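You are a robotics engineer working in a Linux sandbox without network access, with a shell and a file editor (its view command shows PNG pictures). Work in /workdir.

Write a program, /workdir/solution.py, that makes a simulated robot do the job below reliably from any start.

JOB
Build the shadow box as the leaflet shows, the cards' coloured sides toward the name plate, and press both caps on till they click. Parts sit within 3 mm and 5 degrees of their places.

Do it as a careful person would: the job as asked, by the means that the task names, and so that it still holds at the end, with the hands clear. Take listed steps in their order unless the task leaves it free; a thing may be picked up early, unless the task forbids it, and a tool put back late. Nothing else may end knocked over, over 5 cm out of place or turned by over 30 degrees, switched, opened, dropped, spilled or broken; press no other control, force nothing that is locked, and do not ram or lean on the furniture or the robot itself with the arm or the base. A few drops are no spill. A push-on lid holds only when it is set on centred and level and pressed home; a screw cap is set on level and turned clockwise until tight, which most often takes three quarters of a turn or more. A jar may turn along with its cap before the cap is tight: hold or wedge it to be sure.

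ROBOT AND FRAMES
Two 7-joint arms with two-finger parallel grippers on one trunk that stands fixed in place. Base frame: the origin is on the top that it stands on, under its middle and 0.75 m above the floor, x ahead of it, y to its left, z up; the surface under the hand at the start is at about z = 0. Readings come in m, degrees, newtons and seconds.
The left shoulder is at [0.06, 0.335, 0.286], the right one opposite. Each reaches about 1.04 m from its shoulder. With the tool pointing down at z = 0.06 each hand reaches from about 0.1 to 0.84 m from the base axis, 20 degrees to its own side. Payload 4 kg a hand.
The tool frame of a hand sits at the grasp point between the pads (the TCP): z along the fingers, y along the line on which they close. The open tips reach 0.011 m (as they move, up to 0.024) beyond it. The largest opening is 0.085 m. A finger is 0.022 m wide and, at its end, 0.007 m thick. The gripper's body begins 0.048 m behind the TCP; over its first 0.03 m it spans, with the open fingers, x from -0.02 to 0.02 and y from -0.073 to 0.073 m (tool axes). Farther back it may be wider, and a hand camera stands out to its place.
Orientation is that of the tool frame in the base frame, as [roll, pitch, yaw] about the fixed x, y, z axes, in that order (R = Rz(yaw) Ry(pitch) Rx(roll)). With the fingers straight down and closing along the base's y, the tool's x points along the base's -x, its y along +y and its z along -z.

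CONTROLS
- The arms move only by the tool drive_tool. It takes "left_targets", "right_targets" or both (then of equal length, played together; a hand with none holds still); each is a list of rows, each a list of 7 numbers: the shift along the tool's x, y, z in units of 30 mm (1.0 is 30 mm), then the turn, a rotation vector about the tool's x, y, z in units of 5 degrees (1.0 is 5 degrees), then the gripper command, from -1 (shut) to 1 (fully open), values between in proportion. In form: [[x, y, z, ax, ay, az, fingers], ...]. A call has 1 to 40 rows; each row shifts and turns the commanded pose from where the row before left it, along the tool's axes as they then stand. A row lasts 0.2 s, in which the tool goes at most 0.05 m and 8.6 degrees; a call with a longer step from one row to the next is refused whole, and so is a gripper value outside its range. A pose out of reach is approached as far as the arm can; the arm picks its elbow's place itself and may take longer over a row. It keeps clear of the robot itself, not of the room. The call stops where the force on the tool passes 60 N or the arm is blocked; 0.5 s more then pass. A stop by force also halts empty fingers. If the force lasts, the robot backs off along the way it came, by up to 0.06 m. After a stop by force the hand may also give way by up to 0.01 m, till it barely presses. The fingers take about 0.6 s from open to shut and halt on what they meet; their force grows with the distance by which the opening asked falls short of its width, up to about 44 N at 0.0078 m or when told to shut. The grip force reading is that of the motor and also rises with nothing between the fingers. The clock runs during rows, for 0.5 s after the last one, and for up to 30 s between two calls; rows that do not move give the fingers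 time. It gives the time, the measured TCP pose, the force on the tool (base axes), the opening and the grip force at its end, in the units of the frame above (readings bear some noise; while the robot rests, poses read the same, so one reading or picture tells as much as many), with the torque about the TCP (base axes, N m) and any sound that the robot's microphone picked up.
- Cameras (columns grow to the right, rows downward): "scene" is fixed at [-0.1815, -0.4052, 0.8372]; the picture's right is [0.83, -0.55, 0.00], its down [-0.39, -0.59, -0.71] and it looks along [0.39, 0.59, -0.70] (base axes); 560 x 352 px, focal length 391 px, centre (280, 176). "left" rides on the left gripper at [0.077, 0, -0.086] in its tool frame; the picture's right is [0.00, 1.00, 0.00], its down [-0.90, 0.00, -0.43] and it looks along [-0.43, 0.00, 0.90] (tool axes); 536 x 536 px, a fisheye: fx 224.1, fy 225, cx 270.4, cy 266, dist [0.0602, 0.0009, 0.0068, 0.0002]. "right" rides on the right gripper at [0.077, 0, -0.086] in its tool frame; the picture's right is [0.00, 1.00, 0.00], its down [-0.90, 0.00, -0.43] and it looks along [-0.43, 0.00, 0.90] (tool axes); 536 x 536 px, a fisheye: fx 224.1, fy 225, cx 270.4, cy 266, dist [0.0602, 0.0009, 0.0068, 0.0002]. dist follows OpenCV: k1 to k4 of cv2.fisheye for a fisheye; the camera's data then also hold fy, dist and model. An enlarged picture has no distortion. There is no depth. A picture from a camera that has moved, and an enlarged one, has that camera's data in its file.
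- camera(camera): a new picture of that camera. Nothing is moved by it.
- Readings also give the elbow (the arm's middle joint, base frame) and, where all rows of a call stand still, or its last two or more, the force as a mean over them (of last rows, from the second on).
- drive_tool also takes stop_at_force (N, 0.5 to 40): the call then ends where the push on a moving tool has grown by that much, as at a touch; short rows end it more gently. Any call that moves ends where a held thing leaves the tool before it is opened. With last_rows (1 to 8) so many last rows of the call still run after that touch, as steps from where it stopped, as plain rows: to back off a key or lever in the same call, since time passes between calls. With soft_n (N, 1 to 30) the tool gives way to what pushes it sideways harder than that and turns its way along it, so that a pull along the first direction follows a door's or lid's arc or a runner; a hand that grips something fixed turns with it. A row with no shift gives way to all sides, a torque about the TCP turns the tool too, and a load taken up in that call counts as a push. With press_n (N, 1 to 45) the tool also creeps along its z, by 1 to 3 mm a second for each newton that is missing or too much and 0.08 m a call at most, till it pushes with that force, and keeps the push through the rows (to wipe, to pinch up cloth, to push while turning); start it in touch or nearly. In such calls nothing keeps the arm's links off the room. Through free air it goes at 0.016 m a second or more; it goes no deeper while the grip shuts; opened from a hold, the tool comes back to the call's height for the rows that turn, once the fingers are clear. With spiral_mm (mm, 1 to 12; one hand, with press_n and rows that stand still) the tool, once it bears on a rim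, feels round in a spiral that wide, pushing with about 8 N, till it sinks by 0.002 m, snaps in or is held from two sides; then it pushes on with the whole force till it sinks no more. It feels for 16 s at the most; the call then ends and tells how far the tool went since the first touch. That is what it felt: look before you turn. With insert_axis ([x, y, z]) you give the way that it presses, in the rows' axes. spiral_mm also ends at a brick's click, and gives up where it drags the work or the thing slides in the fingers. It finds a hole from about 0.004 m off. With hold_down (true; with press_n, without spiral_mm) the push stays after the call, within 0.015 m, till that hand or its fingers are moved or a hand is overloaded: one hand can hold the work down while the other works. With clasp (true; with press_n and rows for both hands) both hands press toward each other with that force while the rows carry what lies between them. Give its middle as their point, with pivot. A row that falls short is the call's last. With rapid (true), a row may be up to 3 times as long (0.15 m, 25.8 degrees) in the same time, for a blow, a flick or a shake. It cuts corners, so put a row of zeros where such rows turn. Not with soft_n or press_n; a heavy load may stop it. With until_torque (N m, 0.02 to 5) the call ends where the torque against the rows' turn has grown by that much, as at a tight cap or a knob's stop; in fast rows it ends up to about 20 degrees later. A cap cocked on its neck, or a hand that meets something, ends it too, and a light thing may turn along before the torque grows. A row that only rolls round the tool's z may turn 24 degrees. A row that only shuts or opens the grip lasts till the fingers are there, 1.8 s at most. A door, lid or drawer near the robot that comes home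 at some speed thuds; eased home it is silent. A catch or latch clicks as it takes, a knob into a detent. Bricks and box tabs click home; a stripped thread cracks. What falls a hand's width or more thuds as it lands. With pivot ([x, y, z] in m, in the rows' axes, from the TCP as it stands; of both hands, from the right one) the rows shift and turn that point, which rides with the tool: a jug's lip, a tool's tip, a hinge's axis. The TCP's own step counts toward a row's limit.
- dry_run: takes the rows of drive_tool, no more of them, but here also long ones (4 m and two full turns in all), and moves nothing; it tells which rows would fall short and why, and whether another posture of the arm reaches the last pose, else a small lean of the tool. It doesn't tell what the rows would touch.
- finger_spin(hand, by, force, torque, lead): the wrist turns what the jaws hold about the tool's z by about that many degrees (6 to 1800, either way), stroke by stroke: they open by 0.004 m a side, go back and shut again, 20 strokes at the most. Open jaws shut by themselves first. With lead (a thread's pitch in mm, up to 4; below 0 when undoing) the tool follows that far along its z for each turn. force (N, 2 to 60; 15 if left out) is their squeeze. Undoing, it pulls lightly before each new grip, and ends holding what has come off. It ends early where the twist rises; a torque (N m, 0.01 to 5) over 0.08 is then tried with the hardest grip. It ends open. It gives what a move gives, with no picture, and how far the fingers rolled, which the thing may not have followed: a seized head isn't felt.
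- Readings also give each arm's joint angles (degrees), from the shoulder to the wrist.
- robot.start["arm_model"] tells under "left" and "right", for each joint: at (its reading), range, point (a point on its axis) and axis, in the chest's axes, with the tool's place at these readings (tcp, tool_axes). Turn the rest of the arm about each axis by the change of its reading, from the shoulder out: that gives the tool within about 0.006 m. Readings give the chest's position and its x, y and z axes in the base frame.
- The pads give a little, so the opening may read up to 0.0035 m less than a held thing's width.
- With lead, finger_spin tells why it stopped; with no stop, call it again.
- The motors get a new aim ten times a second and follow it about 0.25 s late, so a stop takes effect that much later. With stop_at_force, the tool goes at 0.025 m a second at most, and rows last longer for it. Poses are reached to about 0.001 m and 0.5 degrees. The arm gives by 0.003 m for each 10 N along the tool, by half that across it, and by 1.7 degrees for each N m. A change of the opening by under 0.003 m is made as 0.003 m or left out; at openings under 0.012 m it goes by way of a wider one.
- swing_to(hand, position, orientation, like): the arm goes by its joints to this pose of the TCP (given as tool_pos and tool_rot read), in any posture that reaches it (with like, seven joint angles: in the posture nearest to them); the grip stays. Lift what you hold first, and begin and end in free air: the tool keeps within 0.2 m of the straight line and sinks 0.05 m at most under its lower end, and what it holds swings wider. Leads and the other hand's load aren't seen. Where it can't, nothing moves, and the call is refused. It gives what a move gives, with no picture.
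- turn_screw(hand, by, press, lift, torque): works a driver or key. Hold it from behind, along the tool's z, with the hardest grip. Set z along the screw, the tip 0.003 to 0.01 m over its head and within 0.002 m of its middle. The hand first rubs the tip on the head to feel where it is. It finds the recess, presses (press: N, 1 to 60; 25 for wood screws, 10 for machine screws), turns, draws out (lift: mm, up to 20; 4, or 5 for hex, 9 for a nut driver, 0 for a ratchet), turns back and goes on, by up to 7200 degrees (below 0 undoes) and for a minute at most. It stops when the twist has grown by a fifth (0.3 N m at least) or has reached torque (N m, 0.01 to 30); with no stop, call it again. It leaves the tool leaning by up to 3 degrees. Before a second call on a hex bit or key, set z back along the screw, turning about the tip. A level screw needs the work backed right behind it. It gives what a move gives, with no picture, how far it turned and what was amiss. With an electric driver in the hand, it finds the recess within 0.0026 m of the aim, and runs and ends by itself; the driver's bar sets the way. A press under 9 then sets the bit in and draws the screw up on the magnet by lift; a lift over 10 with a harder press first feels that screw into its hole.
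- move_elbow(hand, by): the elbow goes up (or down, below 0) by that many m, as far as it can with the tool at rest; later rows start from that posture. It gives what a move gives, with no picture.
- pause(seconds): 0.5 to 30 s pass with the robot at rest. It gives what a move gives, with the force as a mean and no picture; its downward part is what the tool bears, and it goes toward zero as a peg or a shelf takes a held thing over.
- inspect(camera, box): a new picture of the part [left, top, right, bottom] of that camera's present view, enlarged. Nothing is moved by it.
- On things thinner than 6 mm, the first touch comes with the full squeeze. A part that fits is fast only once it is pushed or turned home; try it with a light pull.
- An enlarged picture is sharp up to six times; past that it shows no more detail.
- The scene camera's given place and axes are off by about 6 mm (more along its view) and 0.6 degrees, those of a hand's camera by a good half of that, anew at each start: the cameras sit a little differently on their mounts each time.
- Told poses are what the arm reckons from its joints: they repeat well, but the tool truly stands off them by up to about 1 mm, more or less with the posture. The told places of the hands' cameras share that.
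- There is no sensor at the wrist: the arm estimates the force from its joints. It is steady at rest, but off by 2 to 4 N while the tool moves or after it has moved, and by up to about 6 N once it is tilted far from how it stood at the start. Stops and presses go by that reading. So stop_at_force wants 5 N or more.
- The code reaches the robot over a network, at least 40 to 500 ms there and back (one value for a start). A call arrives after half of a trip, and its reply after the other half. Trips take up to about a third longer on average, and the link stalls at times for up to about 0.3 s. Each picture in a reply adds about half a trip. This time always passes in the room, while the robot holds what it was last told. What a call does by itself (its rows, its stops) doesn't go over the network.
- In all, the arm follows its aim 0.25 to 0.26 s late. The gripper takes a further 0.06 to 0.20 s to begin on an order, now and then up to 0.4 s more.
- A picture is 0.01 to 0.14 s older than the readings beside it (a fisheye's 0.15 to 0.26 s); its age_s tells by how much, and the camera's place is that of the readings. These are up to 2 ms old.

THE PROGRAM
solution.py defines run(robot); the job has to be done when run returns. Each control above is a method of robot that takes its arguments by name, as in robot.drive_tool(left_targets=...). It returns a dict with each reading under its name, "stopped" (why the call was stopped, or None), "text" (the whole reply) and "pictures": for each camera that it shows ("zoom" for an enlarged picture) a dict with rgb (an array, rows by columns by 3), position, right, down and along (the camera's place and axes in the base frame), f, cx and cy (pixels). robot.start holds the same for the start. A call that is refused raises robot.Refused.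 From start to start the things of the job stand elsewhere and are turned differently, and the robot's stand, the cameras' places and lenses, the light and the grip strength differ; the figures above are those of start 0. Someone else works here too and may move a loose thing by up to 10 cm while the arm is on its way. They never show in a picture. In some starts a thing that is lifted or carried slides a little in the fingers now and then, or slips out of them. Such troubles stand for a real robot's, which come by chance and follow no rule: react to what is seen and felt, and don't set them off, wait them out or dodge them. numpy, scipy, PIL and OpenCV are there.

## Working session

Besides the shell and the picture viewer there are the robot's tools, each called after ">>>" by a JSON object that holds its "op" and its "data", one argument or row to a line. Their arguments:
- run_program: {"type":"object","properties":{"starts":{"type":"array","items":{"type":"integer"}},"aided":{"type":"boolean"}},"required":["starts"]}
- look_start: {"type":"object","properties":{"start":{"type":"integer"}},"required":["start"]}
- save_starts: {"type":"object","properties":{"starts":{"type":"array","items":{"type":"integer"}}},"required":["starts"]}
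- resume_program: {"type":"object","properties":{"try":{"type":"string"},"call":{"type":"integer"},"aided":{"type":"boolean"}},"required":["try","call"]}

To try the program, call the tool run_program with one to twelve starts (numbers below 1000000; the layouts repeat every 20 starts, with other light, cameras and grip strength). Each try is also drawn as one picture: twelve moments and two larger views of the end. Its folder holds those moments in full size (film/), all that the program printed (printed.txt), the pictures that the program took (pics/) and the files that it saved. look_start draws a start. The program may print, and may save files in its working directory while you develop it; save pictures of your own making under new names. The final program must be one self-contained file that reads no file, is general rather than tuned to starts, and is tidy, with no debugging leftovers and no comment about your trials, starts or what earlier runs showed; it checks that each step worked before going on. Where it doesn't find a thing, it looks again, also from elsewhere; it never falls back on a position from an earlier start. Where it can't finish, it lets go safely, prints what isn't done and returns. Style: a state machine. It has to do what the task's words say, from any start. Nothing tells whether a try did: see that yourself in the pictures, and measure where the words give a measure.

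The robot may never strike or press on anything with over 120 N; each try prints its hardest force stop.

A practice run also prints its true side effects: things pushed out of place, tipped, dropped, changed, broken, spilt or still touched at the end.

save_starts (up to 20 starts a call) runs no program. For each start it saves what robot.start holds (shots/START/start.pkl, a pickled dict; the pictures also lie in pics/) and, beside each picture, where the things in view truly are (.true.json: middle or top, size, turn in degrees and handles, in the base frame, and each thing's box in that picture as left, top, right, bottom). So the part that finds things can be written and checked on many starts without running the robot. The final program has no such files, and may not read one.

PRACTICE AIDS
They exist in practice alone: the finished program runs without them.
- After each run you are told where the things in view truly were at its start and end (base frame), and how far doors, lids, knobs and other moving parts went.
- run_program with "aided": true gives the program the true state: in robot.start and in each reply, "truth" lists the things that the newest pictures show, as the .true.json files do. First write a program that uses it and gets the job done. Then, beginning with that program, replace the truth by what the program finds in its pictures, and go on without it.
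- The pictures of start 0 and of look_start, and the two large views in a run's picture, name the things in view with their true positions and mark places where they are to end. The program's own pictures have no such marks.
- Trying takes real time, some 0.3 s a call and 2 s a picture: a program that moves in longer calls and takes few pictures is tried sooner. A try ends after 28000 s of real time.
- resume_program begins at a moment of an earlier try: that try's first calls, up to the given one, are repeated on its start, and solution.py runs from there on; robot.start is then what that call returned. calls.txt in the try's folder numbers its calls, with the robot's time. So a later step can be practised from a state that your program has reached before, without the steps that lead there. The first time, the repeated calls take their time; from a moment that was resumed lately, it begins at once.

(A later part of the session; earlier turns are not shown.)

```bash
cd /workdir && ls && wc -l src/*.py dev/*.py && cat dev/build.sh && cat src/10_geometry.py src/20_view.py
```

```text
dev
pics
runs
shots
show_truth.py
solution.py
src
start0
   97 src/10_geometry.py
  136 src/20_view.py
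   94 src/30_edges.py
  122 src/40_parts.py
   78 src/50_arm.py
  223 src/55_hand.py
   65 dev/base.py
   13 dev/debug.py
   27 dev/exp1.py
   19 dev/exp2.py
   15 dev/geo1.py
   39 dev/geo2.py
   12 dev/geo3.py
   17 dev/geo4.py
    9 dev/mosaic.py
   16 dev/t_search.py
   12 dev/t_stand.py
   49 dev/util.py
 1043 total
#!/bin/bash
# build.sh [extra files...]: concatenates the sources into solution.py
cd /workdir; cat src/[0-9]*.py "$@" > solution.py
import cv2
import numpy as np
from scipy import ndimage
from scipy.optimize import least_squares, linear_sum_assignment
from scipy.spatial.transform import Rotation

MM = 0.001
DEG = np.pi / 180
X, Y, Z = np.eye(3)


# ------------------------------------------------------------------ geometry

def pose(rotation=None, position=(0, 0, 0)):
    T = np.eye(4)
    if rotation is not None:
        T[:3, :3] = rotation
    T[:3, 3] = position
    return T


def shift(x=0.0, y=0.0, z=0.0):
    return pose(None, (x, y, z))


def turn(axis, angle):
    return pose(cv2.Rodrigues(np.asarray(axis, float) * angle)[0])


def twist(v):
    """The pose made of a shift v[:3] and a rotation vector v[3:]."""
    return pose(cv2.Rodrigues(np.asarray(v[3:], float))[0], v[:3])


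def untwist(T):
    return np.r_[T[:3, 3], Rotation.from_matrix(T[:3, :3]).as_rotvec()]


def inv(T):
    return pose(T[:3, :3].T, -T[:3, :3].T @ T[:3, 3])


def apply(T, points):
    return np.asarray(points, float) @ T[:3, :3].T + T[:3, 3]


def flat(x, y, z, yaw):
    return shift(x, y, z) @ turn(Z, yaw)


def yaw_of(T):
    return np.arctan2(T[1, 0], T[0, 0])


def tilt_of(T):
    return np.arccos(np.clip(T[2, 2], -1, 1))


def levelled(T, z):
    return flat(T[0, 3], T[1, 3], z, yaw_of(T))


def raised(T, height):
    return shift(z=height) @ T


def at_height(T, z):
    return raised(T, z - T[2, 3])


def apart(A, B):
    """Distance and angle between two poses."""
    v = untwist(inv(A) @ B)
    return np.linalg.norm(v[:3]), np.linalg.norm(v[3:])


def between(start, goal, step, turn_step):
    """Evenly spaced poses on the straight way from start to goal, goal included."""
    distance, angle = apart(start, goal)
    count = int(max(1, np.ceil(distance / step), np.ceil(angle / turn_step)))
    v = untwist(inv(start) @ goal)
    return [start @ twist(v * (i + 1) / count) for i in range(count)]


def wrap(angle):
    return (angle + np.pi) % (2 * np.pi) - np.pi


def unit(v):
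    return v / (np.linalg.norm(v, axis=-1, keepdims=True) + 1e-12)


def box_corners(low, high):
    return np.array([[x, y, z] for x in (low[0], high[0]) for y in (low[1], high[1]) for z in (low[2], high[2])])


FINGERS_DOWN = turn(X, np.pi)


# ------------------------------------------------------------------ pictures

class View:
    """A picture and the camera that took it. For a hand's camera, `tool` and `gap` tell where the fingers are."""

    def __init__(self, picture, camera=None, tool=None, gap=0.0):
        rgb = np.asarray(picture["rgb"], np.float32)
        self.image = np.dstack([rgb, rgb.min(2)])
        axes = np.column_stack([picture["right"], picture["down"], picture["along"]])
        self.pose = pose(Rotation.from_matrix(axes).as_matrix(), picture["position"]) if camera is None else camera
        self.tool, self.gap = tool, gap
        self.focal = np.array([picture["f"], picture.get("fy", picture["f"])])
        self.centre = np.array([picture["cx"], picture["cy"]]) - 0.5
        self.dist = picture.get("dist")
        self.size = np.array(rgb.shape[1::-1])

    @property
    def eye(self):
        return self.pose[:3, 3]

    def pixels(self, local):
        """Pixels of points given in the camera's axes."""
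        if self.dist is None:
            return self.centre + self.focal * local[..., :2] / np.maximum(local[..., 2:], 1e-4)
        radius = np.linalg.norm(local[..., :2], axis=-1, keepdims=True) + 1e-12
        angle = np.arctan2(radius, local[..., 2:])
        bent = angle * (1 + sum(k * angle ** (2 * i + 2) for i, k in enumerate(self.dist)))
        return self.centre + self.focal * local[..., :2] * bent / radius

    def directions(self, pixels):
        """Rays through pixels, in the camera's axes."""
        plane = (np.asarray(pixels, float) - self.centre) / self.focal
        if self.dist is None:
            return unit(np.concatenate([plane, np.ones_like(plane[..., :1])], -1))
        bent = np.linalg.norm(plane, axis=-1, keepdims=True) + 1e-12
        angle = bent
        for _ in range(12):
            angle = (angle + bent / (1 + sum(k * angle ** (2 * i + 2) for i, k in enumerate(self.dist)))) / 2
        return np.concatenate([plane / bent * np.sin(angle), np.cos(angle)], -1)

    def project(self, points):
        return self.pixels(apply(inv(self.pose), points))

    def on_level(self, pixels, z):
        """Where the rays through pixels meet the height z."""
        rays = self.directions(pixels) @ self.pose[:3, :3].T
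        return self.eye + rays * (z - self.eye[2]) / np.minimum(rays[..., 2:], -1e-3)

    def inside(self, pixels, margin=1):
        return np.all((pixels >= margin) & (pixels <= self.size - 1 - margin), axis=-1)

    def sample(self, pixels, image=None):
        image = self.image if image is None else image
        where = [pixels[..., 1], pixels[..., 0]]
        if image.ndim == 2:
            return ndimage.map_coordinates(image, where, order=1, mode="nearest")
        return np.stack([self.sample(pixels, image[..., c]) for c in range(image.shape[2])], -1)

    def colours(self, points):
        return self.sample(self.project(points))[..., :3]

    def shows(self, points):
        """Which points lie within the picture and not behind the hand's own fingers."""
        local = apply(inv(self.pose), points)
        seen = self.inside(self.pixels(local), 3) & (unit(local)[..., 2] > (0.1 if self.dist is None else 0.45))
        if self.tool is not None:
            eye, points = apply(inv(self.tool), self.eye), apply(inv(self.tool), points)
            share = (eye[0] - 13 * MM) / np.maximum(eye[0] - points[..., 0], 1e-6)
            crossing = eye + (points - eye) * np.minimum(share, 10)[..., None]
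            behind_tips = finger_reach(self.gap) + 3 * MM - crossing[..., 2]
            sideways = np.abs(crossing[..., 1]) - self.gap / 2
            on_finger = (sideways < 10 * MM + 0.8 * behind_tips) & (sideways > -2 * MM - 1.2 * np.maximum(behind_tips - 40 * MM, 0))
            seen &= ~((share < 1) & (behind_tips > 0) & on_finger)
        return seen

    def tones(self):
        """Maps of what the picture's pixels look like, measured against the table's grey."""
        rgb = cv2.GaussianBlur(self.image[..., :3], (0, 0), 0.7)
        brightness = rgb.mean(2)
        plain = (np.ptp(rgb, axis=2) < 0.3 * brightness) & (brightness > 70) & (rgb.max(2) < 250)
        grey = np.median(rgb[plain], 0) if plain.mean() > 0.02 else np.full(3, 170.0)
        red, green, blue = np.moveaxis(rgb / grey, 2, 0) + 0.02
        level = (red + green + blue) / 3
        yellowish = ramp(green / red, 0.62, 0.70) * ramp(green / red, 1.08, 1.0) * ramp(level, 0.2, 0.35)
        vivid = ramp(1 - np.minimum(np.minimum(red, green), blue) / np.maximum(np.maximum(red, green), blue), 0.14, 0.28)
        white = self.image[..., 3] / grey.mean()
        return {"dark": ramp(level, 0.75, 0.6) * (1 - vivid),
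                "pale": ramp(level, 0.6, 0.75) * (1 - vivid),
                "vivid": vivid * ramp(level, 0.1, 0.25),
                "wood": yellowish * ramp(blue / red, 0.86, 0.74),
                "gold": yellowish * ramp(blue / red, 0.47, 0.39),
                "line": ramp(cv2.morphologyEx(white, cv2.MORPH_TOPHAT, np.ones((5, 5))), 0.05, 0.35)}


def ramp(value, zero, one):
    return np.clip((value - zero) / (one - zero), 0, 1)


def finger_reach(gap):
    """How far the fingertips stand beyond the TCP at an opening."""
    return 24 * MM - 13 * MM * (gap / 0.085) ** 2


def search(view, layers, yaws, area, count=1, cell=2.5 * MM):
    """The best places for a thing that stands level, as (score, pose) pairs.

    Each layer is (height, tone, weight, rectangles); a rectangle is (x0, x1, y0, y1) in the thing's axes. The score is
    the weighted mean of the tones over the rectangles.
    """
    tones = view.tones()
    xs, ys = np.arange(area[0], area[1], cell), np.arange(area[2], area[3], cell)
    grid = np.stack(np.meshgrid(xs, ys), -1)
    half = int(max(np.hypot(max(map(abs, r[:2])), max(map(abs, r[2:]))) for layer in layers for r in layer[3]) / cell) + 2
    fine = (np.arange(3 * (2 * half + 1)) - 3 * half - 1) * cell / 3
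    plans = []
    for z, tone, weight, rectangles in layers:
        points = np.dstack([grid, np.full(grid.shape[:2], z)])
        plan = np.where(view.shows(points), view.sample(view.project(points), tones[tone]), 0.25)
        stencil = sum(np.outer((fine >= y0) & (fine <= y1), (fine >= x0) & (fine <= x1)) for x0, x1, y0, y1 in rectangles)
        stencil = cv2.resize((stencil > 0).astype(np.float32), (2 * half + 1,) * 2, interpolation=cv2.INTER_AREA)
        plans.append((plan.astype(np.float32), stencil * weight / stencil.sum()))
    best, best_yaw = np.full(grid.shape[:2], -np.inf), np.zeros(grid.shape[:2])
    for yaw in yaws:
        spin = cv2.getRotationMatrix2D((half, half), -np.degrees(yaw), 1)
        score = sum(cv2.filter2D(plan, -1, cv2.warpAffine(stencil, spin, stencil.shape), borderType=cv2.BORDER_CONSTANT)
                    for plan, stencil in plans)
        best_yaw[score > best] = yaw
        best = np.maximum(best, score)
    found = []
    for _ in range(count):
        row, column = np.unravel_index(best.argmax(), best.shape)
        found.append((best[row, column], flat(xs[column], ys[row], 0, best_yaw[row, column])))
        best[np.linalg.norm(grid - grid[row, column], axis=-1) < 14 * MM] = -np.inf
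    return found
```

```bash
cd /workdir && cat src/30_edges.py src/40_parts.py
```

```text
# ------------------------------------------------------------------ fitting outlines to pictures

# Colour steps across an edge, as weights on red, green, blue and the least of the three.
DARKER = np.array([-1.0, -1.0, -1.0, 0.0]) / 3
LIGHTER = -DARKER
LESS_WARM = np.array([-0.7, -0.3, 1.0, 0.0])
LESS_WHITE = np.array([0.0, 0.0, 0.0, -1.0])
ANY_STEP = np.zeros(4)


def edge(start, end, outward, step, spacing=3 * MM, trim=1 * MM):
    """Points on a straight edge, as rows of place, tangent, outward direction and the colour step outward."""
    start, end = np.array(start, float), np.array(end, float)
    length = np.linalg.norm(end - start)
    count = max(2, int((length - 2 * trim) / spacing) + 1)
    places = start + np.outer(np.linspace(trim, length - trim, count), unit(end - start))
    return np.hstack([places, np.tile(np.r_[unit(end - start), outward, step], (count, 1))])


def ring(centre, radius, step, count=20):
    """Points on a level circle, in the form that `edge` gives."""
    angle = np.arange(count) * 2 * np.pi / count
    outward = np.column_stack([np.cos(angle), np.sin(angle), 0 * angle])
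    return np.hstack([centre + radius * outward, np.cross(Z, outward), outward, np.tile(step, (count, 1))])


def find_edges(view, T, edges, reach, least=2.5):
    """Searches across each edge point, up to `reach` metres. Gives the pixels found, the normals and a mask."""
    places = apply(T, edges[:, :3])
    pixels = view.project(places)
    tangent = unit(view.project(places + 0.2 * MM * edges[:, 3:6] @ T[:3, :3].T) - pixels)
    normal = tangent[:, ::-1] * [1, -1]
    outward = view.project(places + 0.2 * MM * edges[:, 6:9] @ T[:3, :3].T) - pixels
    normal *= np.where(np.sum(normal * outward, -1) < 0, -1, 1)[:, None]
    span = np.clip(reach * view.focal[0] / np.linalg.norm(places - view.eye, axis=1), 1.5, 40)
    steps = np.arange(-np.ceil(span.max()) - 4, np.ceil(span.max()) + 4.1, 0.5)
    line = pixels[:, None] + steps[:, None] * normal[:, None]
    profile = np.mean([view.sample(line + side * tangent[:, None]) for side in (-1.5, 0, 1.5)], 0)
    slope = 2 * ndimage.gaussian_filter1d(profile, 1.8, axis=1, order=1)
    signed = np.any(edges[:, 9:] != 0, axis=1)[:, None]
    strength = np.where(signed, np.einsum("nsc,nc->ns", slope, edges[:, 9:]), np.sqrt(np.mean(slope ** 2, -1)))
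    left, middle, right = strength[:, :-2], strength[:, 1:-1], strength[:, 2:]
    offset = steps[1:-1] / span[:, None]
    merit = np.where((middle >= left) & (middle > right) & (np.abs(offset) <= 1), middle * (1 - 0.5 * offset ** 2), 0)
    rows, best = np.arange(len(edges)), merit.argmax(1)
    a, b, c = left[rows, best], middle[rows, best], right[rows, best]
    across = steps[best + 1] + 0.25 * np.clip((a - c) / np.minimum(a - 2 * b + c, -1e-6), -1, 1)
    found = pixels + across[:, None] * normal
    return found, normal, (merit[rows, best] > least) & view.inside(found, 3)


def fit_outline(views, outline, start, slack, reaches, hidden=None, least=2.5):
    """Moves a thing from `start` till its outline lies on the pictures' edges.

    outline(eye) gives the edges seen from a place in the thing's axes. slack is the expected error of start along
    and about its own axes, 0 where it is known. hidden(view, points) marks points that can't be seen.
    Gives the pose and the share of its visible outline that was found where it belongs.
    """
    slack = np.array(slack, float)
    free = np.flatnonzero(slack)
    change, share = np.zeros(6), 0.0
    for reach in reaches:
        T, matches, expected = start @ twist(change), [], 0
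        for view in views:
            edges = outline(apply(inv(T), view.eye))
            places = apply(T, edges[:, :3])
            seen = view.shows(places)
            if hidden is not None:
                seen &= ~hidden(view, places)
            if seen.any():
                found, normal, good = find_edges(view, T, edges[seen], reach, least)
                scale = np.linalg.norm(places[seen] - view.eye, axis=1) / view.focal[0]
                matches.append((view, edges[seen][good, :3], found[good], normal[good], scale[good]))
                expected += seen.sum()
        if sum(len(match[1]) for match in matches) < 8:
            return T, 0.0

        def misses(v):
            moved = start @ twist(v)
            return np.concatenate([np.sum((view.project(apply(moved, places)) - found) * normal, -1) * scale
                                   for view, places, found, normal, scale in matches])

        pixel = np.concatenate([match[4] for match in matches])
        tolerance = np.maximum(reach / 4, 0.4 * pixel)
        for _ in range(5):
            miss = misses(change)
            jacobian = np.column_stack([(misses(change + 1e-5 * np.eye(6)[i]) - miss) / 1e-5 for i in free])
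            weight = 1 / (1 + (miss / tolerance) ** 2) / (3 * tolerance) ** 2
            normal_matrix = jacobian.T @ (jacobian * weight[:, None]) + np.diag(slack[free] ** -2)
            change[free] -= np.linalg.solve(normal_matrix, jacobian.T @ (weight * miss) + change[free] / slack[free] ** 2)
        share = np.sum(np.abs(misses(change)) < 2 * tolerance) / expected
    return start @ twist(change), share


# ------------------------------------------------------------------ the frame
# Its axes: x across the walls, y from the name plate to the back, the origin on the table between the pins.

WALL_TOP, FLOOR, PIN_TOP = 126.5 * MM, 15.4 * MM, 142.5 * MM
WALL_OUT, WALL_END, APRON = 98 * MM, 72 * MM, 94.1 * MM
RIB_IN, RIB_OUT, RIB_HALF, RIB_END = 74.6 * MM, 80.8 * MM, 6.42 * MM, 70.85 * MM
SLOT_PITCH, PIN_X = 19 * MM, 89.5 * MM
RIB_SPANS = [(max(y - RIB_HALF, -RIB_END), min(y + RIB_HALF, RIB_END)) for y in (np.arange(8) - 3.5) * SLOT_PITCH]
RIB_SPANS[0], RIB_SPANS[-1] = (-RIB_END, RIB_SPANS[0][1]), (RIB_SPANS[-1][0], RIB_END)
FRAME_BOX = box_corners((-0.106, -0.082, 0.11), (0.106, 0.082, 0.14))
FRAME_LAYERS = [
    (WALL_TOP, "dark", 0.35, [(-0.096, -0.084, -0.07, 0.07), (0.084, 0.096, -0.07, 0.07)]),
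    (WALL_TOP, "wood", 0.45, [(x - 0.003, x + 0.003, *span) for x in (-0.0777, 0.0777) for span in RIB_SPANS]),
    (WALL_TOP, "wood", -0.3, [(x - 0.003, x + 0.003, y - 0.002, y + 0.002)
                              for x in (-0.079, 0.079) for y in (np.arange(7) - 3) * SLOT_PITCH]),
    (FLOOR, "wood", 0.2, [(-0.042, 0.042, -0.09, -0.073)])]


def frame_outline(eye):
    edges = []
    for side in (-1, 1):
        x = side * X
        if side * eye[0] < WALL_OUT:
            edges += [edge((side * WALL_OUT, end * 0.02, WALL_TOP), (side * WALL_OUT, end * 0.07, WALL_TOP), x, ANY_STEP, 5 * MM)
                      for end in (-1, 1)]
        edges += [edge((side * 0.083, end * WALL_END, WALL_TOP), (side * 0.097, end * WALL_END, WALL_TOP), end * Y, ANY_STEP)
                  for end in (-1, 1) if end * eye[1] < WALL_END]
        inner, outer = side * RIB_IN, side * RIB_OUT
        for near, far in RIB_SPANS:
            edges += [edge((outer, near, WALL_TOP), (outer, far, WALL_TOP), x, DARKER, 4 * MM, 2 * MM),
                      edge((inner, near, WALL_TOP), (inner, far, WALL_TOP), -x, DARKER, 8 * MM, 3 * MM),
                      edge((inner, near, WALL_TOP), (outer, near, WALL_TOP), -Y, DARKER, trim=2 * MM),
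                      edge((inner, far, WALL_TOP), (outer, far, WALL_TOP), Y, DARKER, trim=2 * MM)]
        edges.append(ring(np.array([side * PIN_X, 0, PIN_TOP]), 2 * MM, DARKER, 8))
    return np.vstack(edges)


def slot_pose(index):
    """Where the middle of a card's top edge belongs; slot 0 is at the back."""
    return shift(y=(3 - index) * SLOT_PITCH, z=FLOOR + CARD_HEIGHT)


# ------------------------------------------------------------------ the cards
# A card's axes: x along its top edge, y toward its white back, the origin in the middle of the top edge.

CARD_HALF, CARD_HEIGHT, CARD_THICKNESS = 80 * MM, 110 * MM, 3 * MM
STAND_PITCH, STAND_FLOOR = 36 * MM, 8 * MM
STAND_TOP = STAND_FLOOR + CARD_HEIGHT
# The leaflet's order, from the back slot to the name plate, with each colour's hue and its weakest channel.
CARD_COLOURS = {"blue": (207, 0.45), "pink": (340, 0.72), "orange": (24, 0.25), "red": (355, 0.25),
                "purple": (272, 0.25), "teal": (182, 0.2), "gold": (46, 0.4)}
CARD_NAMES = list(CARD_COLOURS)


def stand_layers(slots):
    """The looks of the stand with cards in the given slots, which count from -3 to 3."""
    return [(STAND_TOP, "line", 0.7, [(-0.078, 0.078, k * STAND_PITCH - 0.002, k * STAND_PITCH + 0.002) for k in slots]),
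            (STAND_FLOOR, "vivid", 0.3, [(-0.088, 0.088, -0.123, 0.123)])]


def top_edge_outline(eye):
    """The white layer, as it shows on a card's top edge."""
    white = CARD_THICKNESS / 2
    return np.vstack([edge((-CARD_HALF, y, 0), (CARD_HALF, y, 0), side * Y, LESS_WHITE, 4 * MM, 3 * MM)
                      for y, side in ((0, -1), (white, 1))] +
                     [edge((end * CARD_HALF, 0, 0), (end * CARD_HALF, white, 0), end * X, LESS_WHITE, 0.1 * MM, 0.55 * MM)
                      for end in (-1, 1)])


def fit_top_edge(view, guess, sideways, lengthways, hidden=None):
    """Finds a card's top edge near `guess`, at the same height and slope. Gives its pose and the share that fits."""
    step = 0.25 * MM
    xs = np.arange(-CARD_HALF - lengthways - 3 * MM, CARD_HALF + lengthways + 3 * MM, 2 * step)
    ys = np.arange(-sideways - 8 * MM, sideways + 8 * MM, step)
    points = apply(guess, np.dstack([*np.meshgrid(xs, ys, indexing="ij"), np.zeros((len(xs), len(ys)))]))
    seen = view.shows(points) if hidden is None else view.shows(points) & ~hidden(view, points)
    white = ndimage.uniform_filter1d(view.sample(view.project(points), view.image[..., 3]), 5, axis=1)
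    ridge = np.clip(white - np.maximum(np.roll(white, 6, 1), np.roll(white, -6, 1)), -10, 40) * seen
    rows, tried = np.arange(len(xs))[:, None], []
    for slope in np.arange(-3, 3.1, 0.2) * DEG:
        columns = np.clip(np.arange(len(ys)) + np.round(slope * xs / step).astype(int)[:, None], 0, len(ys) - 1)
        strength = np.where(np.abs(ys - 0.75 * MM) <= sideways, ridge[rows, columns].sum(0), -np.inf)
        tried.append((strength.max(), slope, strength.argmax(), columns))
    _, slope, best, columns = max(tried, key=lambda trial: trial[0])
    line, line_seen = ridge[rows[:, 0], columns[:, best]], seen[rows[:, 0], columns[:, best]]
    if line_seen.sum() < 40:
        return guess, 0.0
    line = np.minimum(line, np.median(line[line_seen])) - 0.5 * np.median(line[line_seen]) * line_seen
    slides = np.arange(-lengthways, lengthways + step, step)
    slide = slides[np.argmax([line[np.abs(xs - s) < CARD_HALF].sum() - 100 * abs(s) for s in slides])]
    start = guess @ shift(y=ys[best] - 0.75 * MM) @ turn(Z, slope) @ shift(x=slide)
    return fit_outline([view], top_edge_outline, start, [2 * MM, MM, 0, 0, 0, DEG], np.array([1.2, 0.7, 0.5]) * MM, hidden)


def read_card(sightings):
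    """From (view, pose of the top edge) pairs: how far the card's colour is from each card's of the leaflet."""
    colours = []
    for view, T in sightings:
        points = apply(T, [(x, y, 0) for y in (-0.9 * MM, 0.75 * MM) for x in np.linspace(-0.07, 0.07, 30)]).reshape(2, -1, 3)
        seen = view.shows(points[0])
        if seen.any():
            colour, white = np.median(view.colours(points[:, seen]), 1)
            colours.append(colour / white)
    colour = np.mean(colours, 0)
    hue = cv2.cvtColor(np.float32([[colour / colour.max()]]), cv2.COLOR_RGB2HSV)[0, 0, 0]
    palest = colour.min()
    return np.array([np.hypot(wrap((hue - h) * DEG) / (12 * DEG), (palest - p) / 0.15) for h, p in CARD_COLOURS.values()])


def faces_forward(sightings):
    """Above 0 where the side that the poses call the front (-y) is the coloured one."""
    evidence = 0.0
    for view, T in sightings:
        eye = apply(inv(T), view.eye)
        side = np.sign(eye[1])
        points = apply(T, [(x, side * CARD_THICKNESS / 2, -7 * MM) for x in np.linspace(-0.07, 0.07, 30)])
        white = np.median(view.colours(apply(T, [(x, 0.75 * MM, 0) for x in np.linspace(-0.07, 0.07, 30)])), 0)
        colour = np.median(view.colours(points), 0) / white
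        evidence -= side * ramp(abs(eye[1]) / eye[2], 0.1, 0.3) * np.clip(np.ptp(colour) / colour.max() - 0.28, -0.15, 0.15)
    return evidence
```

```bash
cd /workdir && cat src/50_arm.py src/55_hand.py
```

```text
# ------------------------------------------------------------------ the arms

class Kinematics:
    """The arm as a ball joint, an elbow and a ball joint: good enough to choose postures and grips."""

    SWIVELS = np.radians(np.arange(-75, 76, 15))

    def __init__(self, model, chest):
        back, points, axes = np.eye(4), [], []
        for angle, point, axis in zip(np.radians(model["at"]), model["point"], model["axis"]):
            point, axis = apply(back, point), back[:3, :3] @ axis
            points.append(point)
            axes.append(axis)
            back = shift(*point) @ turn(unit(axis), -angle) @ shift(*-point) @ back
        tool = back @ pose(np.transpose(model["tool_axes"]), model["tcp"])
        self.signs = np.array([np.sign(axis[1 if i % 2 else 2]) for i, axis in enumerate(axes)])
        self.upright = tool[:3, :3]
        self.shoulder = chest + [points[0][0], points[0][1], points[1][2]]
        self.upper, self.fore, self.hand = np.diff([points[1][2], points[3][2], points[5][2], tool[2, 3]])
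        self.limits = np.radians(model["range"])

    def wrist(self, T):
        return T[:3, 3] - self.hand * T[:3, 2]

    def postures(self, T):
        """Joint angles and elbow places that reach T with the elbow up, one for each swivel."""
        line = self.wrist(T) - self.shoulder
        span = np.linalg.norm(line)
        if not abs(self.upper - self.fore) < span < self.upper + self.fore:
            return np.zeros((0, 7)), np.zeros((0, 3))
        line = line / span
        along = (self.upper ** 2 - self.fore ** 2 + span ** 2) / (2 * span)
        up = unit(Z - line * line[2])
        out = np.outer(np.cos(self.SWIVELS), up) + np.outer(np.sin(self.SWIVELS), np.cross(line, up))
        upper = along * line + np.sqrt(self.upper ** 2 - along ** 2) * out
        fore = unit(line * span - upper)
        hinge = unit(np.cross(upper, fore))
        shoulder = np.stack([np.cross(hinge, unit(upper)), hinge, unit(upper)], -1)
        forearm = np.stack([np.cross(hinge, fore), hinge, fore], -1)
        bend = np.arccos(np.sum(unit(upper) * fore, -1))
        first = self.euler(shoulder, lambda a: np.abs(a[:, 2]))
        last = self.euler(forearm.transpose(0, 2, 1) @ T[:3, :3] @ self.upright.T, lambda a: np.abs(a[:, 0]))
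        return np.column_stack([first, bend, last]) * self.signs, self.shoulder + upper

    @staticmethod
    def euler(R, strain):
        """Of the two z-y-z angle sets of each rotation, the one of less strain."""
        a = np.column_stack([np.arctan2(R[:, 1, 2], R[:, 0, 2]), np.arccos(np.clip(R[:, 2, 2], -1, 1)),
                             np.arctan2(R[:, 2, 1], -R[:, 2, 0])])
        b = wrap(a * [1, -1, 1] + [np.pi, 0, np.pi])
        return np.where((strain(a) <= strain(b))[:, None], a, b)

    def base_balls(self):
        return np.array([[*self.shoulder[:2], z, 0.05] for z in np.linspace(0.03, self.shoulder[2] + 0.03, 7)])

    def arm_balls(self, T, elbows):
        """Balls (x, y, z, radius) that cover the arm from the upper arm on, one set for each elbow place."""
        elbows, wrist = elbows[:, None], self.wrist(T)
        centres = np.concatenate([self.shoulder + (elbows - self.shoulder) * np.linspace(0.2, 1, 6)[:, None],
                                  elbows + (wrist - elbows) * np.linspace(0.2, 1, 5)[:, None]], 1)
        return np.concatenate([centres, np.full(centres.shape[:2] + (1,), 0.048)], -1)


HAND_BALLS = np.array([[0, 0, -0.25, 0.045], [0, 0, -0.19, 0.045], [0, 0, -0.13, 0.045], [0.05, 0, -0.16, 0.04],
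                       [0, 0.035, -0.075, 0.035], [0, -0.035, -0.075, 0.035], [0.077, 0, -0.088, 0.025], [0, 0, -0.02, 0.022]])
MAST_BALLS = np.array([[0, 0, z, 0.06 if z < 0.15 else 0.035] for z in np.arange(0.03, 0.9, 0.05)])


def hand_balls(T):
    return np.c_[apply(T, HAND_BALLS[:, :3]), HAND_BALLS[:, 3]]


def clearance(balls, others):
    """The least distance between the surfaces of two sets of balls."""
    distance = np.linalg.norm(balls[..., :, None, :3] - others[:, :3], axis=-1)
    return (distance - balls[..., :, None, 3] - others[:, 3]).min((-1, -2))


class Trouble(Exception):
    """A step didn't work; the state machine decides what to try next."""


class Hand:
    """One arm with its gripper and its camera."""

    FULL_OPENING = 0.085
    HIGH = 0.34

    def __init__(self, robot, side, readings, room):
        self.robot, self.side, self.readings, self.room = robot, side, readings, room
        self.kinematics = Kinematics(robot.start["arm_model"][side], np.array(robot.start["chest position"]))
        self.lens = View(robot.start["pictures"][side])
        self.camera = inv(self.tool) @ self.lens.pose
        self.calibrated = False
        self.aim = self.tool
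        self.opening = self.FULL_OPENING
        self.other = None

    # Readings

    def reading(self, name):
        return np.array(self.readings[f"{self.side}_{name}"])

    @property
    def tool(self):
        rotation = Rotation.from_euler("xyz", self.reading("tool_rot"), degrees=True).as_matrix()
        return pose(rotation, self.reading("tool_pos"))

    @property
    def gap(self):
        return float(self.reading("finger_gap"))

    # Planning

    def obstacles(self, other_too):
        """What this arm has to keep clear of: the mast, the other arm's base and, if asked, the rest of that arm."""
        other = self.other
        balls = [MAST_BALLS, other.kinematics.base_balls()]
        if other_too:
            balls += [hand_balls(other.tool), other.kinematics.arm_balls(other.tool, other.reading("elbow")[None])[0]]
        return np.vstack(balls)

    def strains(self, T, obstacles):
        """The postures that reach T and how awkward each one is (infinite where it won't do)."""
        arm = self.kinematics
        joints, elbows = arm.postures(T)
        balls = hand_balls(T)
        if len(joints) == 0 or not self.room.allows(balls):
            return np.zeros((len(arm.SWIVELS), 7)), np.full(len(arm.SWIVELS), np.inf)
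        spare = np.minimum(joints - arm.limits[:, 0], arm.limits[:, 1] - joints) / DEG
        spare[:, 3] = np.minimum(2 * spare[:, 3], joints[:, 3] / DEG - 20)
        room = np.minimum(clearance(arm.arm_balls(T, elbows), obstacles) - 0.015,
                          clearance(balls, np.vstack([obstacles, arm.base_balls()])))
        strain = (arm.SWIVELS ** 2 + np.sum(np.maximum(1 - spare / 25, 0) ** 2, 1) + np.maximum(1 - room / 0.05, 0) ** 2)
        return joints, np.where((spare.min(1) > 4) & (room > 0.008), strain, np.inf)

    def strain(self, poses, obstacles):
        """How awkward it is to pass through the poses without a change of posture, and the joints to begin with."""
        total, first, last = 0, None, None
        for T in poses:
            joints, strain = self.strains(T, obstacles)
            if last is not None:
                strain = np.where(np.abs(joints[:, 6] - last[:, 6]) < np.pi / 2, strain, np.inf)
            total = np.maximum(total, strain)
            if np.isinf(total).all():
                return np.inf, None
            first, last = joints if first is None else first, joints
        return total.min(), first[total.argmin()]

    def in_reach(self, poses):
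        rows = [self.row(a, b) for a, b in zip([self.aim] + list(poses), poses)]
        return "short" not in self.robot.dry_run(**{self.side + "_targets": rows})["text"]

    def gate(self, T):
        """A high pose near T, well within reach, at which a swing may begin or end."""
        T = at_height(T, max(T[2, 3], self.HIGH))
        x, y, z = self.kinematics.wrist(T) - self.kinematics.shoulder
        out = np.hypot(x, y)
        wanted = np.clip(out, 0.2, np.sqrt(max(0.66 ** 2 - z ** 2, 0.05)))
        return shift(x * (wanted / out - 1), y * (wanted / out - 1)) @ T

    def vantages(self, target, distance, sight=-Z, spread=25 * DEG, other_too=True):
        """Tool poses from which the camera sees `target` from about that far along about `sight`, the best first."""
        obstacles, line = self.obstacles(other_too), np.array([-np.sin(12 * DEG), 0, np.cos(12 * DEG)])
        found = []
        for heading in np.arange(0, 360, 20) * DEG:
            for pitch in np.arange(-60, 61, 12) * DEG:
                T = turn(Z, heading) @ turn(Y, pitch) @ FINGERS_DOWN
                off = np.arccos(np.clip(T[:3, :3] @ line @ unit(sight), -1, 1))
                if off <= spread:
                    T[:3, 3] = target - T[:3, :3] @ (self.camera[:3, 3] + distance * line)
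                    strain = self.strain([T], obstacles)[0] if T[2, 3] > self.room.PARTS_TOP + 0.03 else np.inf
                    if np.isfinite(strain):
                        found.append((strain + 3 * off ** 2 + 0.3 * pitch ** 2 + 0.15 * apart(self.aim, T)[1], len(found), T))
        return [T for _, _, T in sorted(found)]

    # Moving

    def row(self, start, goal):
        v = untwist(inv(start) @ goal)
        return [float(n) for n in (*v[:3] / 0.03, *v[3:] / (5 * DEG), 2 * self.opening / self.FULL_OPENING - 1)]

    def drive(self, poses, **options):
        """Plays one row for each pose. Gives the reason of a stop, or None."""
        for first in range(0, len(poses), 40):
            part = poses[first:first + 40]
            rows = [self.row(a, b) for a, b in zip([self.aim] + part, part)]
            reply = self.robot.drive_tool(**{self.side + "_targets": rows}, **options)
            self.readings.update(reply)
            self.aim = part[-1]
            distance, angle = apart(self.aim, self.tool)
            if reply["stopped"] or distance > 15 * MM or angle > 4 * DEG:
                self.aim = self.tool
                return reply["stopped"] or "fell short"
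        return None

    def move(self, *goals, speed=0.2, rest=1, **options):
        """Goes through the poses in straight lines. Gives the reason of a stop, or None."""
        poses = []
        for start, goal in zip((self.aim,) + goals, goals):
            poses += between(start, goal, 0.2 * speed, 8 * DEG)
        return self.drive(poses + [goals[-1]] * rest, **options)

    def go(self, *goals, **options):
        stop = self.move(*goals, **options)
        if stop:
            raise Trouble(f"the {self.side} hand was stopped: {stop}")

    def set_opening(self, opening):
        self.opening = opening
        self.drive([self.aim] * 4)

    def rise(self):
        """Takes the hand up, clear of everything on the table."""
        if self.aim[2, 3] < self.HIGH - 0.01:
            self.move(at_height(self.aim, max(self.aim[2, 3], self.room.PARTS_TOP + 0.04)), self.gate(self.aim), rest=0)

    def travel(self, goal, like=None):
        """Takes the empty hand to a pose in free air, with the arm in an easy posture."""
        obstacles = self.obstacles(True)
        if like is None and apart(self.aim, goal)[0] < 0.2 and min(self.aim[2, 3], goal[2, 3]) > self.room.PARTS_TOP + 0.03:
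            way = between(self.aim, goal, 0.05, 30 * DEG)
            if self.strain([self.aim] + way, obstacles)[0] < 1 and self.in_reach(way):
                return self.go(goal)
        self.rise()
        gate = self.gate(goal)
        way = [at_height(goal, max(goal[2, 3], self.room.PARTS_TOP + 0.04)), goal]
        joints = self.strain([gate] + way, obstacles)[1]
        joints = like if joints is None else joints
        if joints is None:
            raise Trouble(f"the {self.side} hand has no way to its goal")
        angles = Rotation.from_matrix(gate[:3, :3]).as_euler("xyz", degrees=True)
        try:
            reply = self.robot.swing_to(hand=self.side, position=gate[:3, 3].tolist(), orientation=angles.tolist(),
                                        like=np.degrees(joints).tolist())
        except self.robot.Refused as refusal:
            raise Trouble(f"the {self.side} arm can't swing there: {refusal}")
        self.readings.update(reply)
        self.aim = gate if apart(gate, self.tool)[0] < 3 * MM else self.tool
        if apart(self.aim, goal)[0] > MM:
            if not self.in_reach(way):
                raise Trouble(f"the {self.side} hand can't reach its goal")
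            self.go(*way)

    def visit(self, poses):
        """Travels to the first of the poses that the arm can get to."""
        for goal in poses[:4]:
            try:
                return self.travel(goal)
            except Trouble:
                continue
        raise Trouble(f"the {self.side} hand finds no place to look from")

    def park(self):
        """Takes the hand out to its own side, away from the other arm's work."""
        x, y, _ = self.kinematics.shoulder
        places = [flat(x + 0.2, 2 * y, self.HIGH + 0.02, yaw) @ FINGERS_DOWN for yaw in np.arange(4) * np.pi / 2]
        if np.linalg.norm(self.aim[:3, 3] - places[0][:3, 3]) > 0.02:
            obstacles = self.obstacles(False)
            self.visit(sorted(places, key=lambda T: self.strain([T], obstacles)[0] + 0.1 * apart(self.aim, T)[1]))

    # Looking

    def look(self, points=None):
        """A new picture: the whole view, or an enlarged one that holds the points."""
        if points is None:
            picture = self.robot.camera(camera=self.side)["pictures"][self.side]
        else:
            picture = self.robot.inspect(camera=self.side, box=self.box_around(points))["pictures"]["zoom"]
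        return View(picture, self.tool @ self.camera, self.tool, self.gap)

    def box_around(self, points):
        """The box in the fisheye picture whose enlargement just holds the points."""
        local = apply(inv(self.tool @ self.camera), points)
        plane = np.clip(local[:, :2] / np.maximum(local[:, 2:], 1e-3), -1.6, 1.6)
        middle, half = (plane.min(0) + plane.max(0)) / 2, max(np.ptp(plane, axis=0).max() / 2, 0.2)
        wanted = np.r_[middle - half, middle + half]
        window = wanted.copy()
        for _ in range(12):
            box = np.clip(self.lens.pixels(np.c_[window.reshape(2, 2), [1, 1]]).ravel(), 0, self.lens.size[0])
            rays = self.lens.directions([(u, v) for u in np.linspace(box[0], box[2], 5) for v in np.linspace(box[1], box[3], 5)])
            shown = rays[:, :2] / np.maximum(rays[:, 2:], 0.2)
            window += 0.4 * (wanted - np.r_[shown.min(0), shown.max(0)])
        return [int(round(n)) for n in box]


class Room:
    """The space that the hands may use. The leaflet's easel rises beyond the parts, so they keep high out there."""

    PARTS_TOP = 0.145
    EASEL_TOP = 0.27

    def __init__(self):
        self.parts_end = 0.42

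    def allows(self, balls):
        beyond = balls[:, 0] + 0.8 * balls[:, 3] - self.parts_end
        floor = np.clip(1.45 * beyond, 0, self.EASEL_TOP)
        return bool(np.all((balls[:, 2] - balls[:, 3] > floor) & (beyond < 0.3)))
```

```bash
cd /workdir && cat dev/debug.py dev/util.py dev/mosaic.py dev/exp2.py dev/t_stand.py; ls runs shots | head -60
```

```text
# ---- development only
import pickle, time
S6=np.array([1e3,1e3,1e3,57.3,57.3,57.3])
np.set_printoptions(suppress=True,linewidth=170)
VIEWS=[]
def thing(r,name): return [t for t in r['truth'] if t['name']==name]
_look=Hand.look
def look(self,points=None):
    v=_look(self,points); VIEWS.append(dict(side=self.side,pose=v.pose,tool=v.tool,gap=v.gap,tag=TAG[0],f=v.focal[0],clock=self.readings['clock'])); pickle.dump(VIEWS,open('views.pkl','wb')); return v
TAG=['']
Hand.look=look
import json,glob,numpy as np,cv2
from PIL import Image
def load(path):
    if not path.endswith('.png'): path+='.png'
    d=json.load(open(path[:-4]+'.json'))
    d={k:(np.array(v) if isinstance(v,list) else v) for k,v in d.items()}
    d['rgb']=np.array(Image.open(path).convert('RGB'))
    return d
def save(path,im): Image.fromarray(np.clip(im,0,255).astype(np.uint8)).save(path)
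def bundle(V,Ts,g,free,model,reaches,lib,pose_sigma=None,tol=0.4):
    """joint fit of geometry g[free] (mm) and one pose per view"""
    MM=1e-3; nf=len(free); g=g.copy(); Ts=list(Ts)
    for reach in reaches:
        M=[]
        for v,T in zip(V,Ts):
            eye=lib.apply(lib.inv(T),v.eye); found,normal,good=lib.find_edges(v,T,model(g,eye),reach*MM); M.append((eye,found,normal,good))
        for it in range(4):
            N=nf+6*len(V); A=np.eye(N)*1e-3; b=np.zeros(N); allr=[]
            for i,(v,T,(eye,found,normal,good)) in enumerate(zip(V,Ts,M)):
                def res(x):
                    gg=g.copy(); gg[free]+=x[:nf]
                    return np.sum((v.project(lib.apply(T@lib.twist(x[nf:]*MM),model(gg,eye)[:,:3]))-found)*normal,-1)[good]
                r=res(np.zeros(nf+6)); J=np.column_stack([(res(e*1e-3)-r)/1e-3 for e in np.eye(nf+6)])
                w=1/(1+(r/(tol*max(1,reach)))**2); idx=np.r_[np.arange(nf),nf+6*i+np.arange(6)]
                A[np.ix_(idx,idx)]+=J.T@(J*w[:,None]); b[idx]+=J.T@(w*r); allr.append(r)
            x=-np.linalg.solve(A,b); g[free]+=x[:nf]; Ts=[T@lib.twist(x[nf+6*i:][:6]*MM) for i,T in enumerate(Ts)]
        print(reach,g.round(2).tolist(),np.median(np.abs(np.concatenate(allr))).round(3))
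    return g,Ts
def truths(s):
    things={}
    for c in ['scene','right','left']:
        for t in json.load(open(f'shots/{s}/pics/000_{c}.true.json'))['things']: things[(t['name'],tuple(t['centre']))]=t
    return list(things.values())
def views_of(run,lib,tag=None):
    import pickle,os
    meta=pickle.load(open(run+'/views.pkl','rb'))
    fs=[f for f in sorted(glob.glob(run+'/pics/*.png')) if not os.path.basename(f).startswith('000_')]
    out=[];j=0
    for m in meta:
        while True:
            f=fs[j]; j+=1; d=json.load(open(f[:-4]+'.json'))
            if np.linalg.norm(np.array(d['position'])-m['pose'][:3,3])<0.015 and ('f' not in m or abs(m['f']-d['f'])<0.2) and not (m['tag']!='over' and 'dist' in d and 'f' not in m): break
        if tag is None or m['tag'].startswith(tag):
            v=lib.View(load(f),m['pose'],m['tool'],m['gap']); v.tag=m['tag']; v.file=f; v.meta=m; out.append(v)
    return out
def overlay(v,pts,scale=2,crop=None):
    im=cv2.resize(v.image[...,:3],None,fx=scale,fy=scale,interpolation=cv2.INTER_CUBIC).clip(0,255).astype(np.uint8).copy()
    for p in v.project(pts): cv2.circle(im,tuple(int(round(x)) for x in np.clip((p+0.5)*scale-0.5,-9,9999)),1,(0,255,0) ,-1)
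    return im
import sys,glob
from PIL import Image
# usage: mosaic.py out cols rot files...
out,cols,rot=sys.argv[1],int(sys.argv[2]),int(sys.argv[3]); fs=sys.argv[4:]
ims=[Image.open(f).convert('RGB').rotate(rot) for f in fs]
w=max(i.width for i in ims);h=max(i.height for i in ims)
W=Image.new('RGB',(w*cols,h*((len(ims)+cols-1)//cols)))
for k,i in enumerate(ims): W.paste(i,(w*(k%cols),h*(k//cols)))
W.save(out)
def run(robot):
    rd=dict(robot.start); room=Room(); L,R=Hand(robot,'left',rd,room),Hand(robot,'right',rd,room); L.other,R.other=R,L
    truth=list(robot.start['truth'])
    L.park()
    R.visit(R.vantages(np.array([0.27,-0.1,0.0]),0.5)); TAG[0]='over'
    R.look(); r=robot.camera(camera='right'); print(rd['right_joint angles'])
    f=thing(r,'shadow box frame')[0]; F=flat(f['centre'][0],f['centre'][1],0,f['yaw']*DEG)@shift(y=0.011)
    TAG[0]='frame'; R.look(apply(F,FRAME_BOX))
    rf=thing(r,'frosted roof')[0]; c=np.array(rf['centre']); caps=thing(r,'gold pin cap')
    for sight in (-Z,np.array([-0.5,-0.2,-1])):
        R.visit(R.vantages(c,0.3,sight,15*DEG)); TAG[0]='roof'; print(rd['right_joint angles'])
        R.look(apply(flat(*c,rf['yaw']*DEG),box_corners((-0.11,-0.085,-0.02),(0.11,0.085,0.01))))
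        TAG[0]='cap'
        for k in caps: R.look(np.array([k['centre']]))
    R.park()
    st=(thing(robot.start,'card stand')+thing(r,'card stand'))[0]; c=np.array(st['centre'])
    for sight in (np.array([0.2,0,-1]),np.array([-0.25,0,-1])):
        L.visit(L.vantages(c+[0,0,0.1],0.32,sight,12*DEG)); TAG[0]='stand'; print(rd['left_joint angles'])
        L.look(apply(flat(*c[:2],0,st['yaw']*DEG),box_corners((-0.1,-0.125,0.1),(0.1,0.125,0.12))))
import sys,time; sys.path.insert(0,'dev'); sys.path.insert(0,'.')
from util import *; from solution import *; import solution
np.set_printoptions(suppress=True,linewidth=170)
for run in sys.argv[1:]:
    V=views_of(run,solution,'stand')
    sights=[[] for _ in range(7)]
    for v in V:
        sc,S=search(v,stand_layers(range(-3,4)),np.arange(-130,-50,1)*DEG,(0.1,0.6,0,0.6),cell=2*MM)[0]
        print(sc,S[:2,3],yaw_of(S)/DEG)
        for k in range(7):
            T,sh=fit_top_edge(v,S@shift(y=(k-3)*STAND_PITCH,z=STAND_TOP),8*MM,8*MM); sights[k].append((v,T))
            print('  ',k,(untwist(inv(S)@T)*[1e3,1e3,1e3,57,57,57]).round(1),round(sh,2),read_card([(v,T)]).round(1),round(faces_forward([(v,T)]),2))
runs:
002_start0
003_start0
004_start0
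005_start8
006_start8
007_start2
008_start10
009_start1
009_start9

shots:
0
1
10
11
12
13
14
15
16
17
18
19
2
3
4
5
6
7
8
9
```

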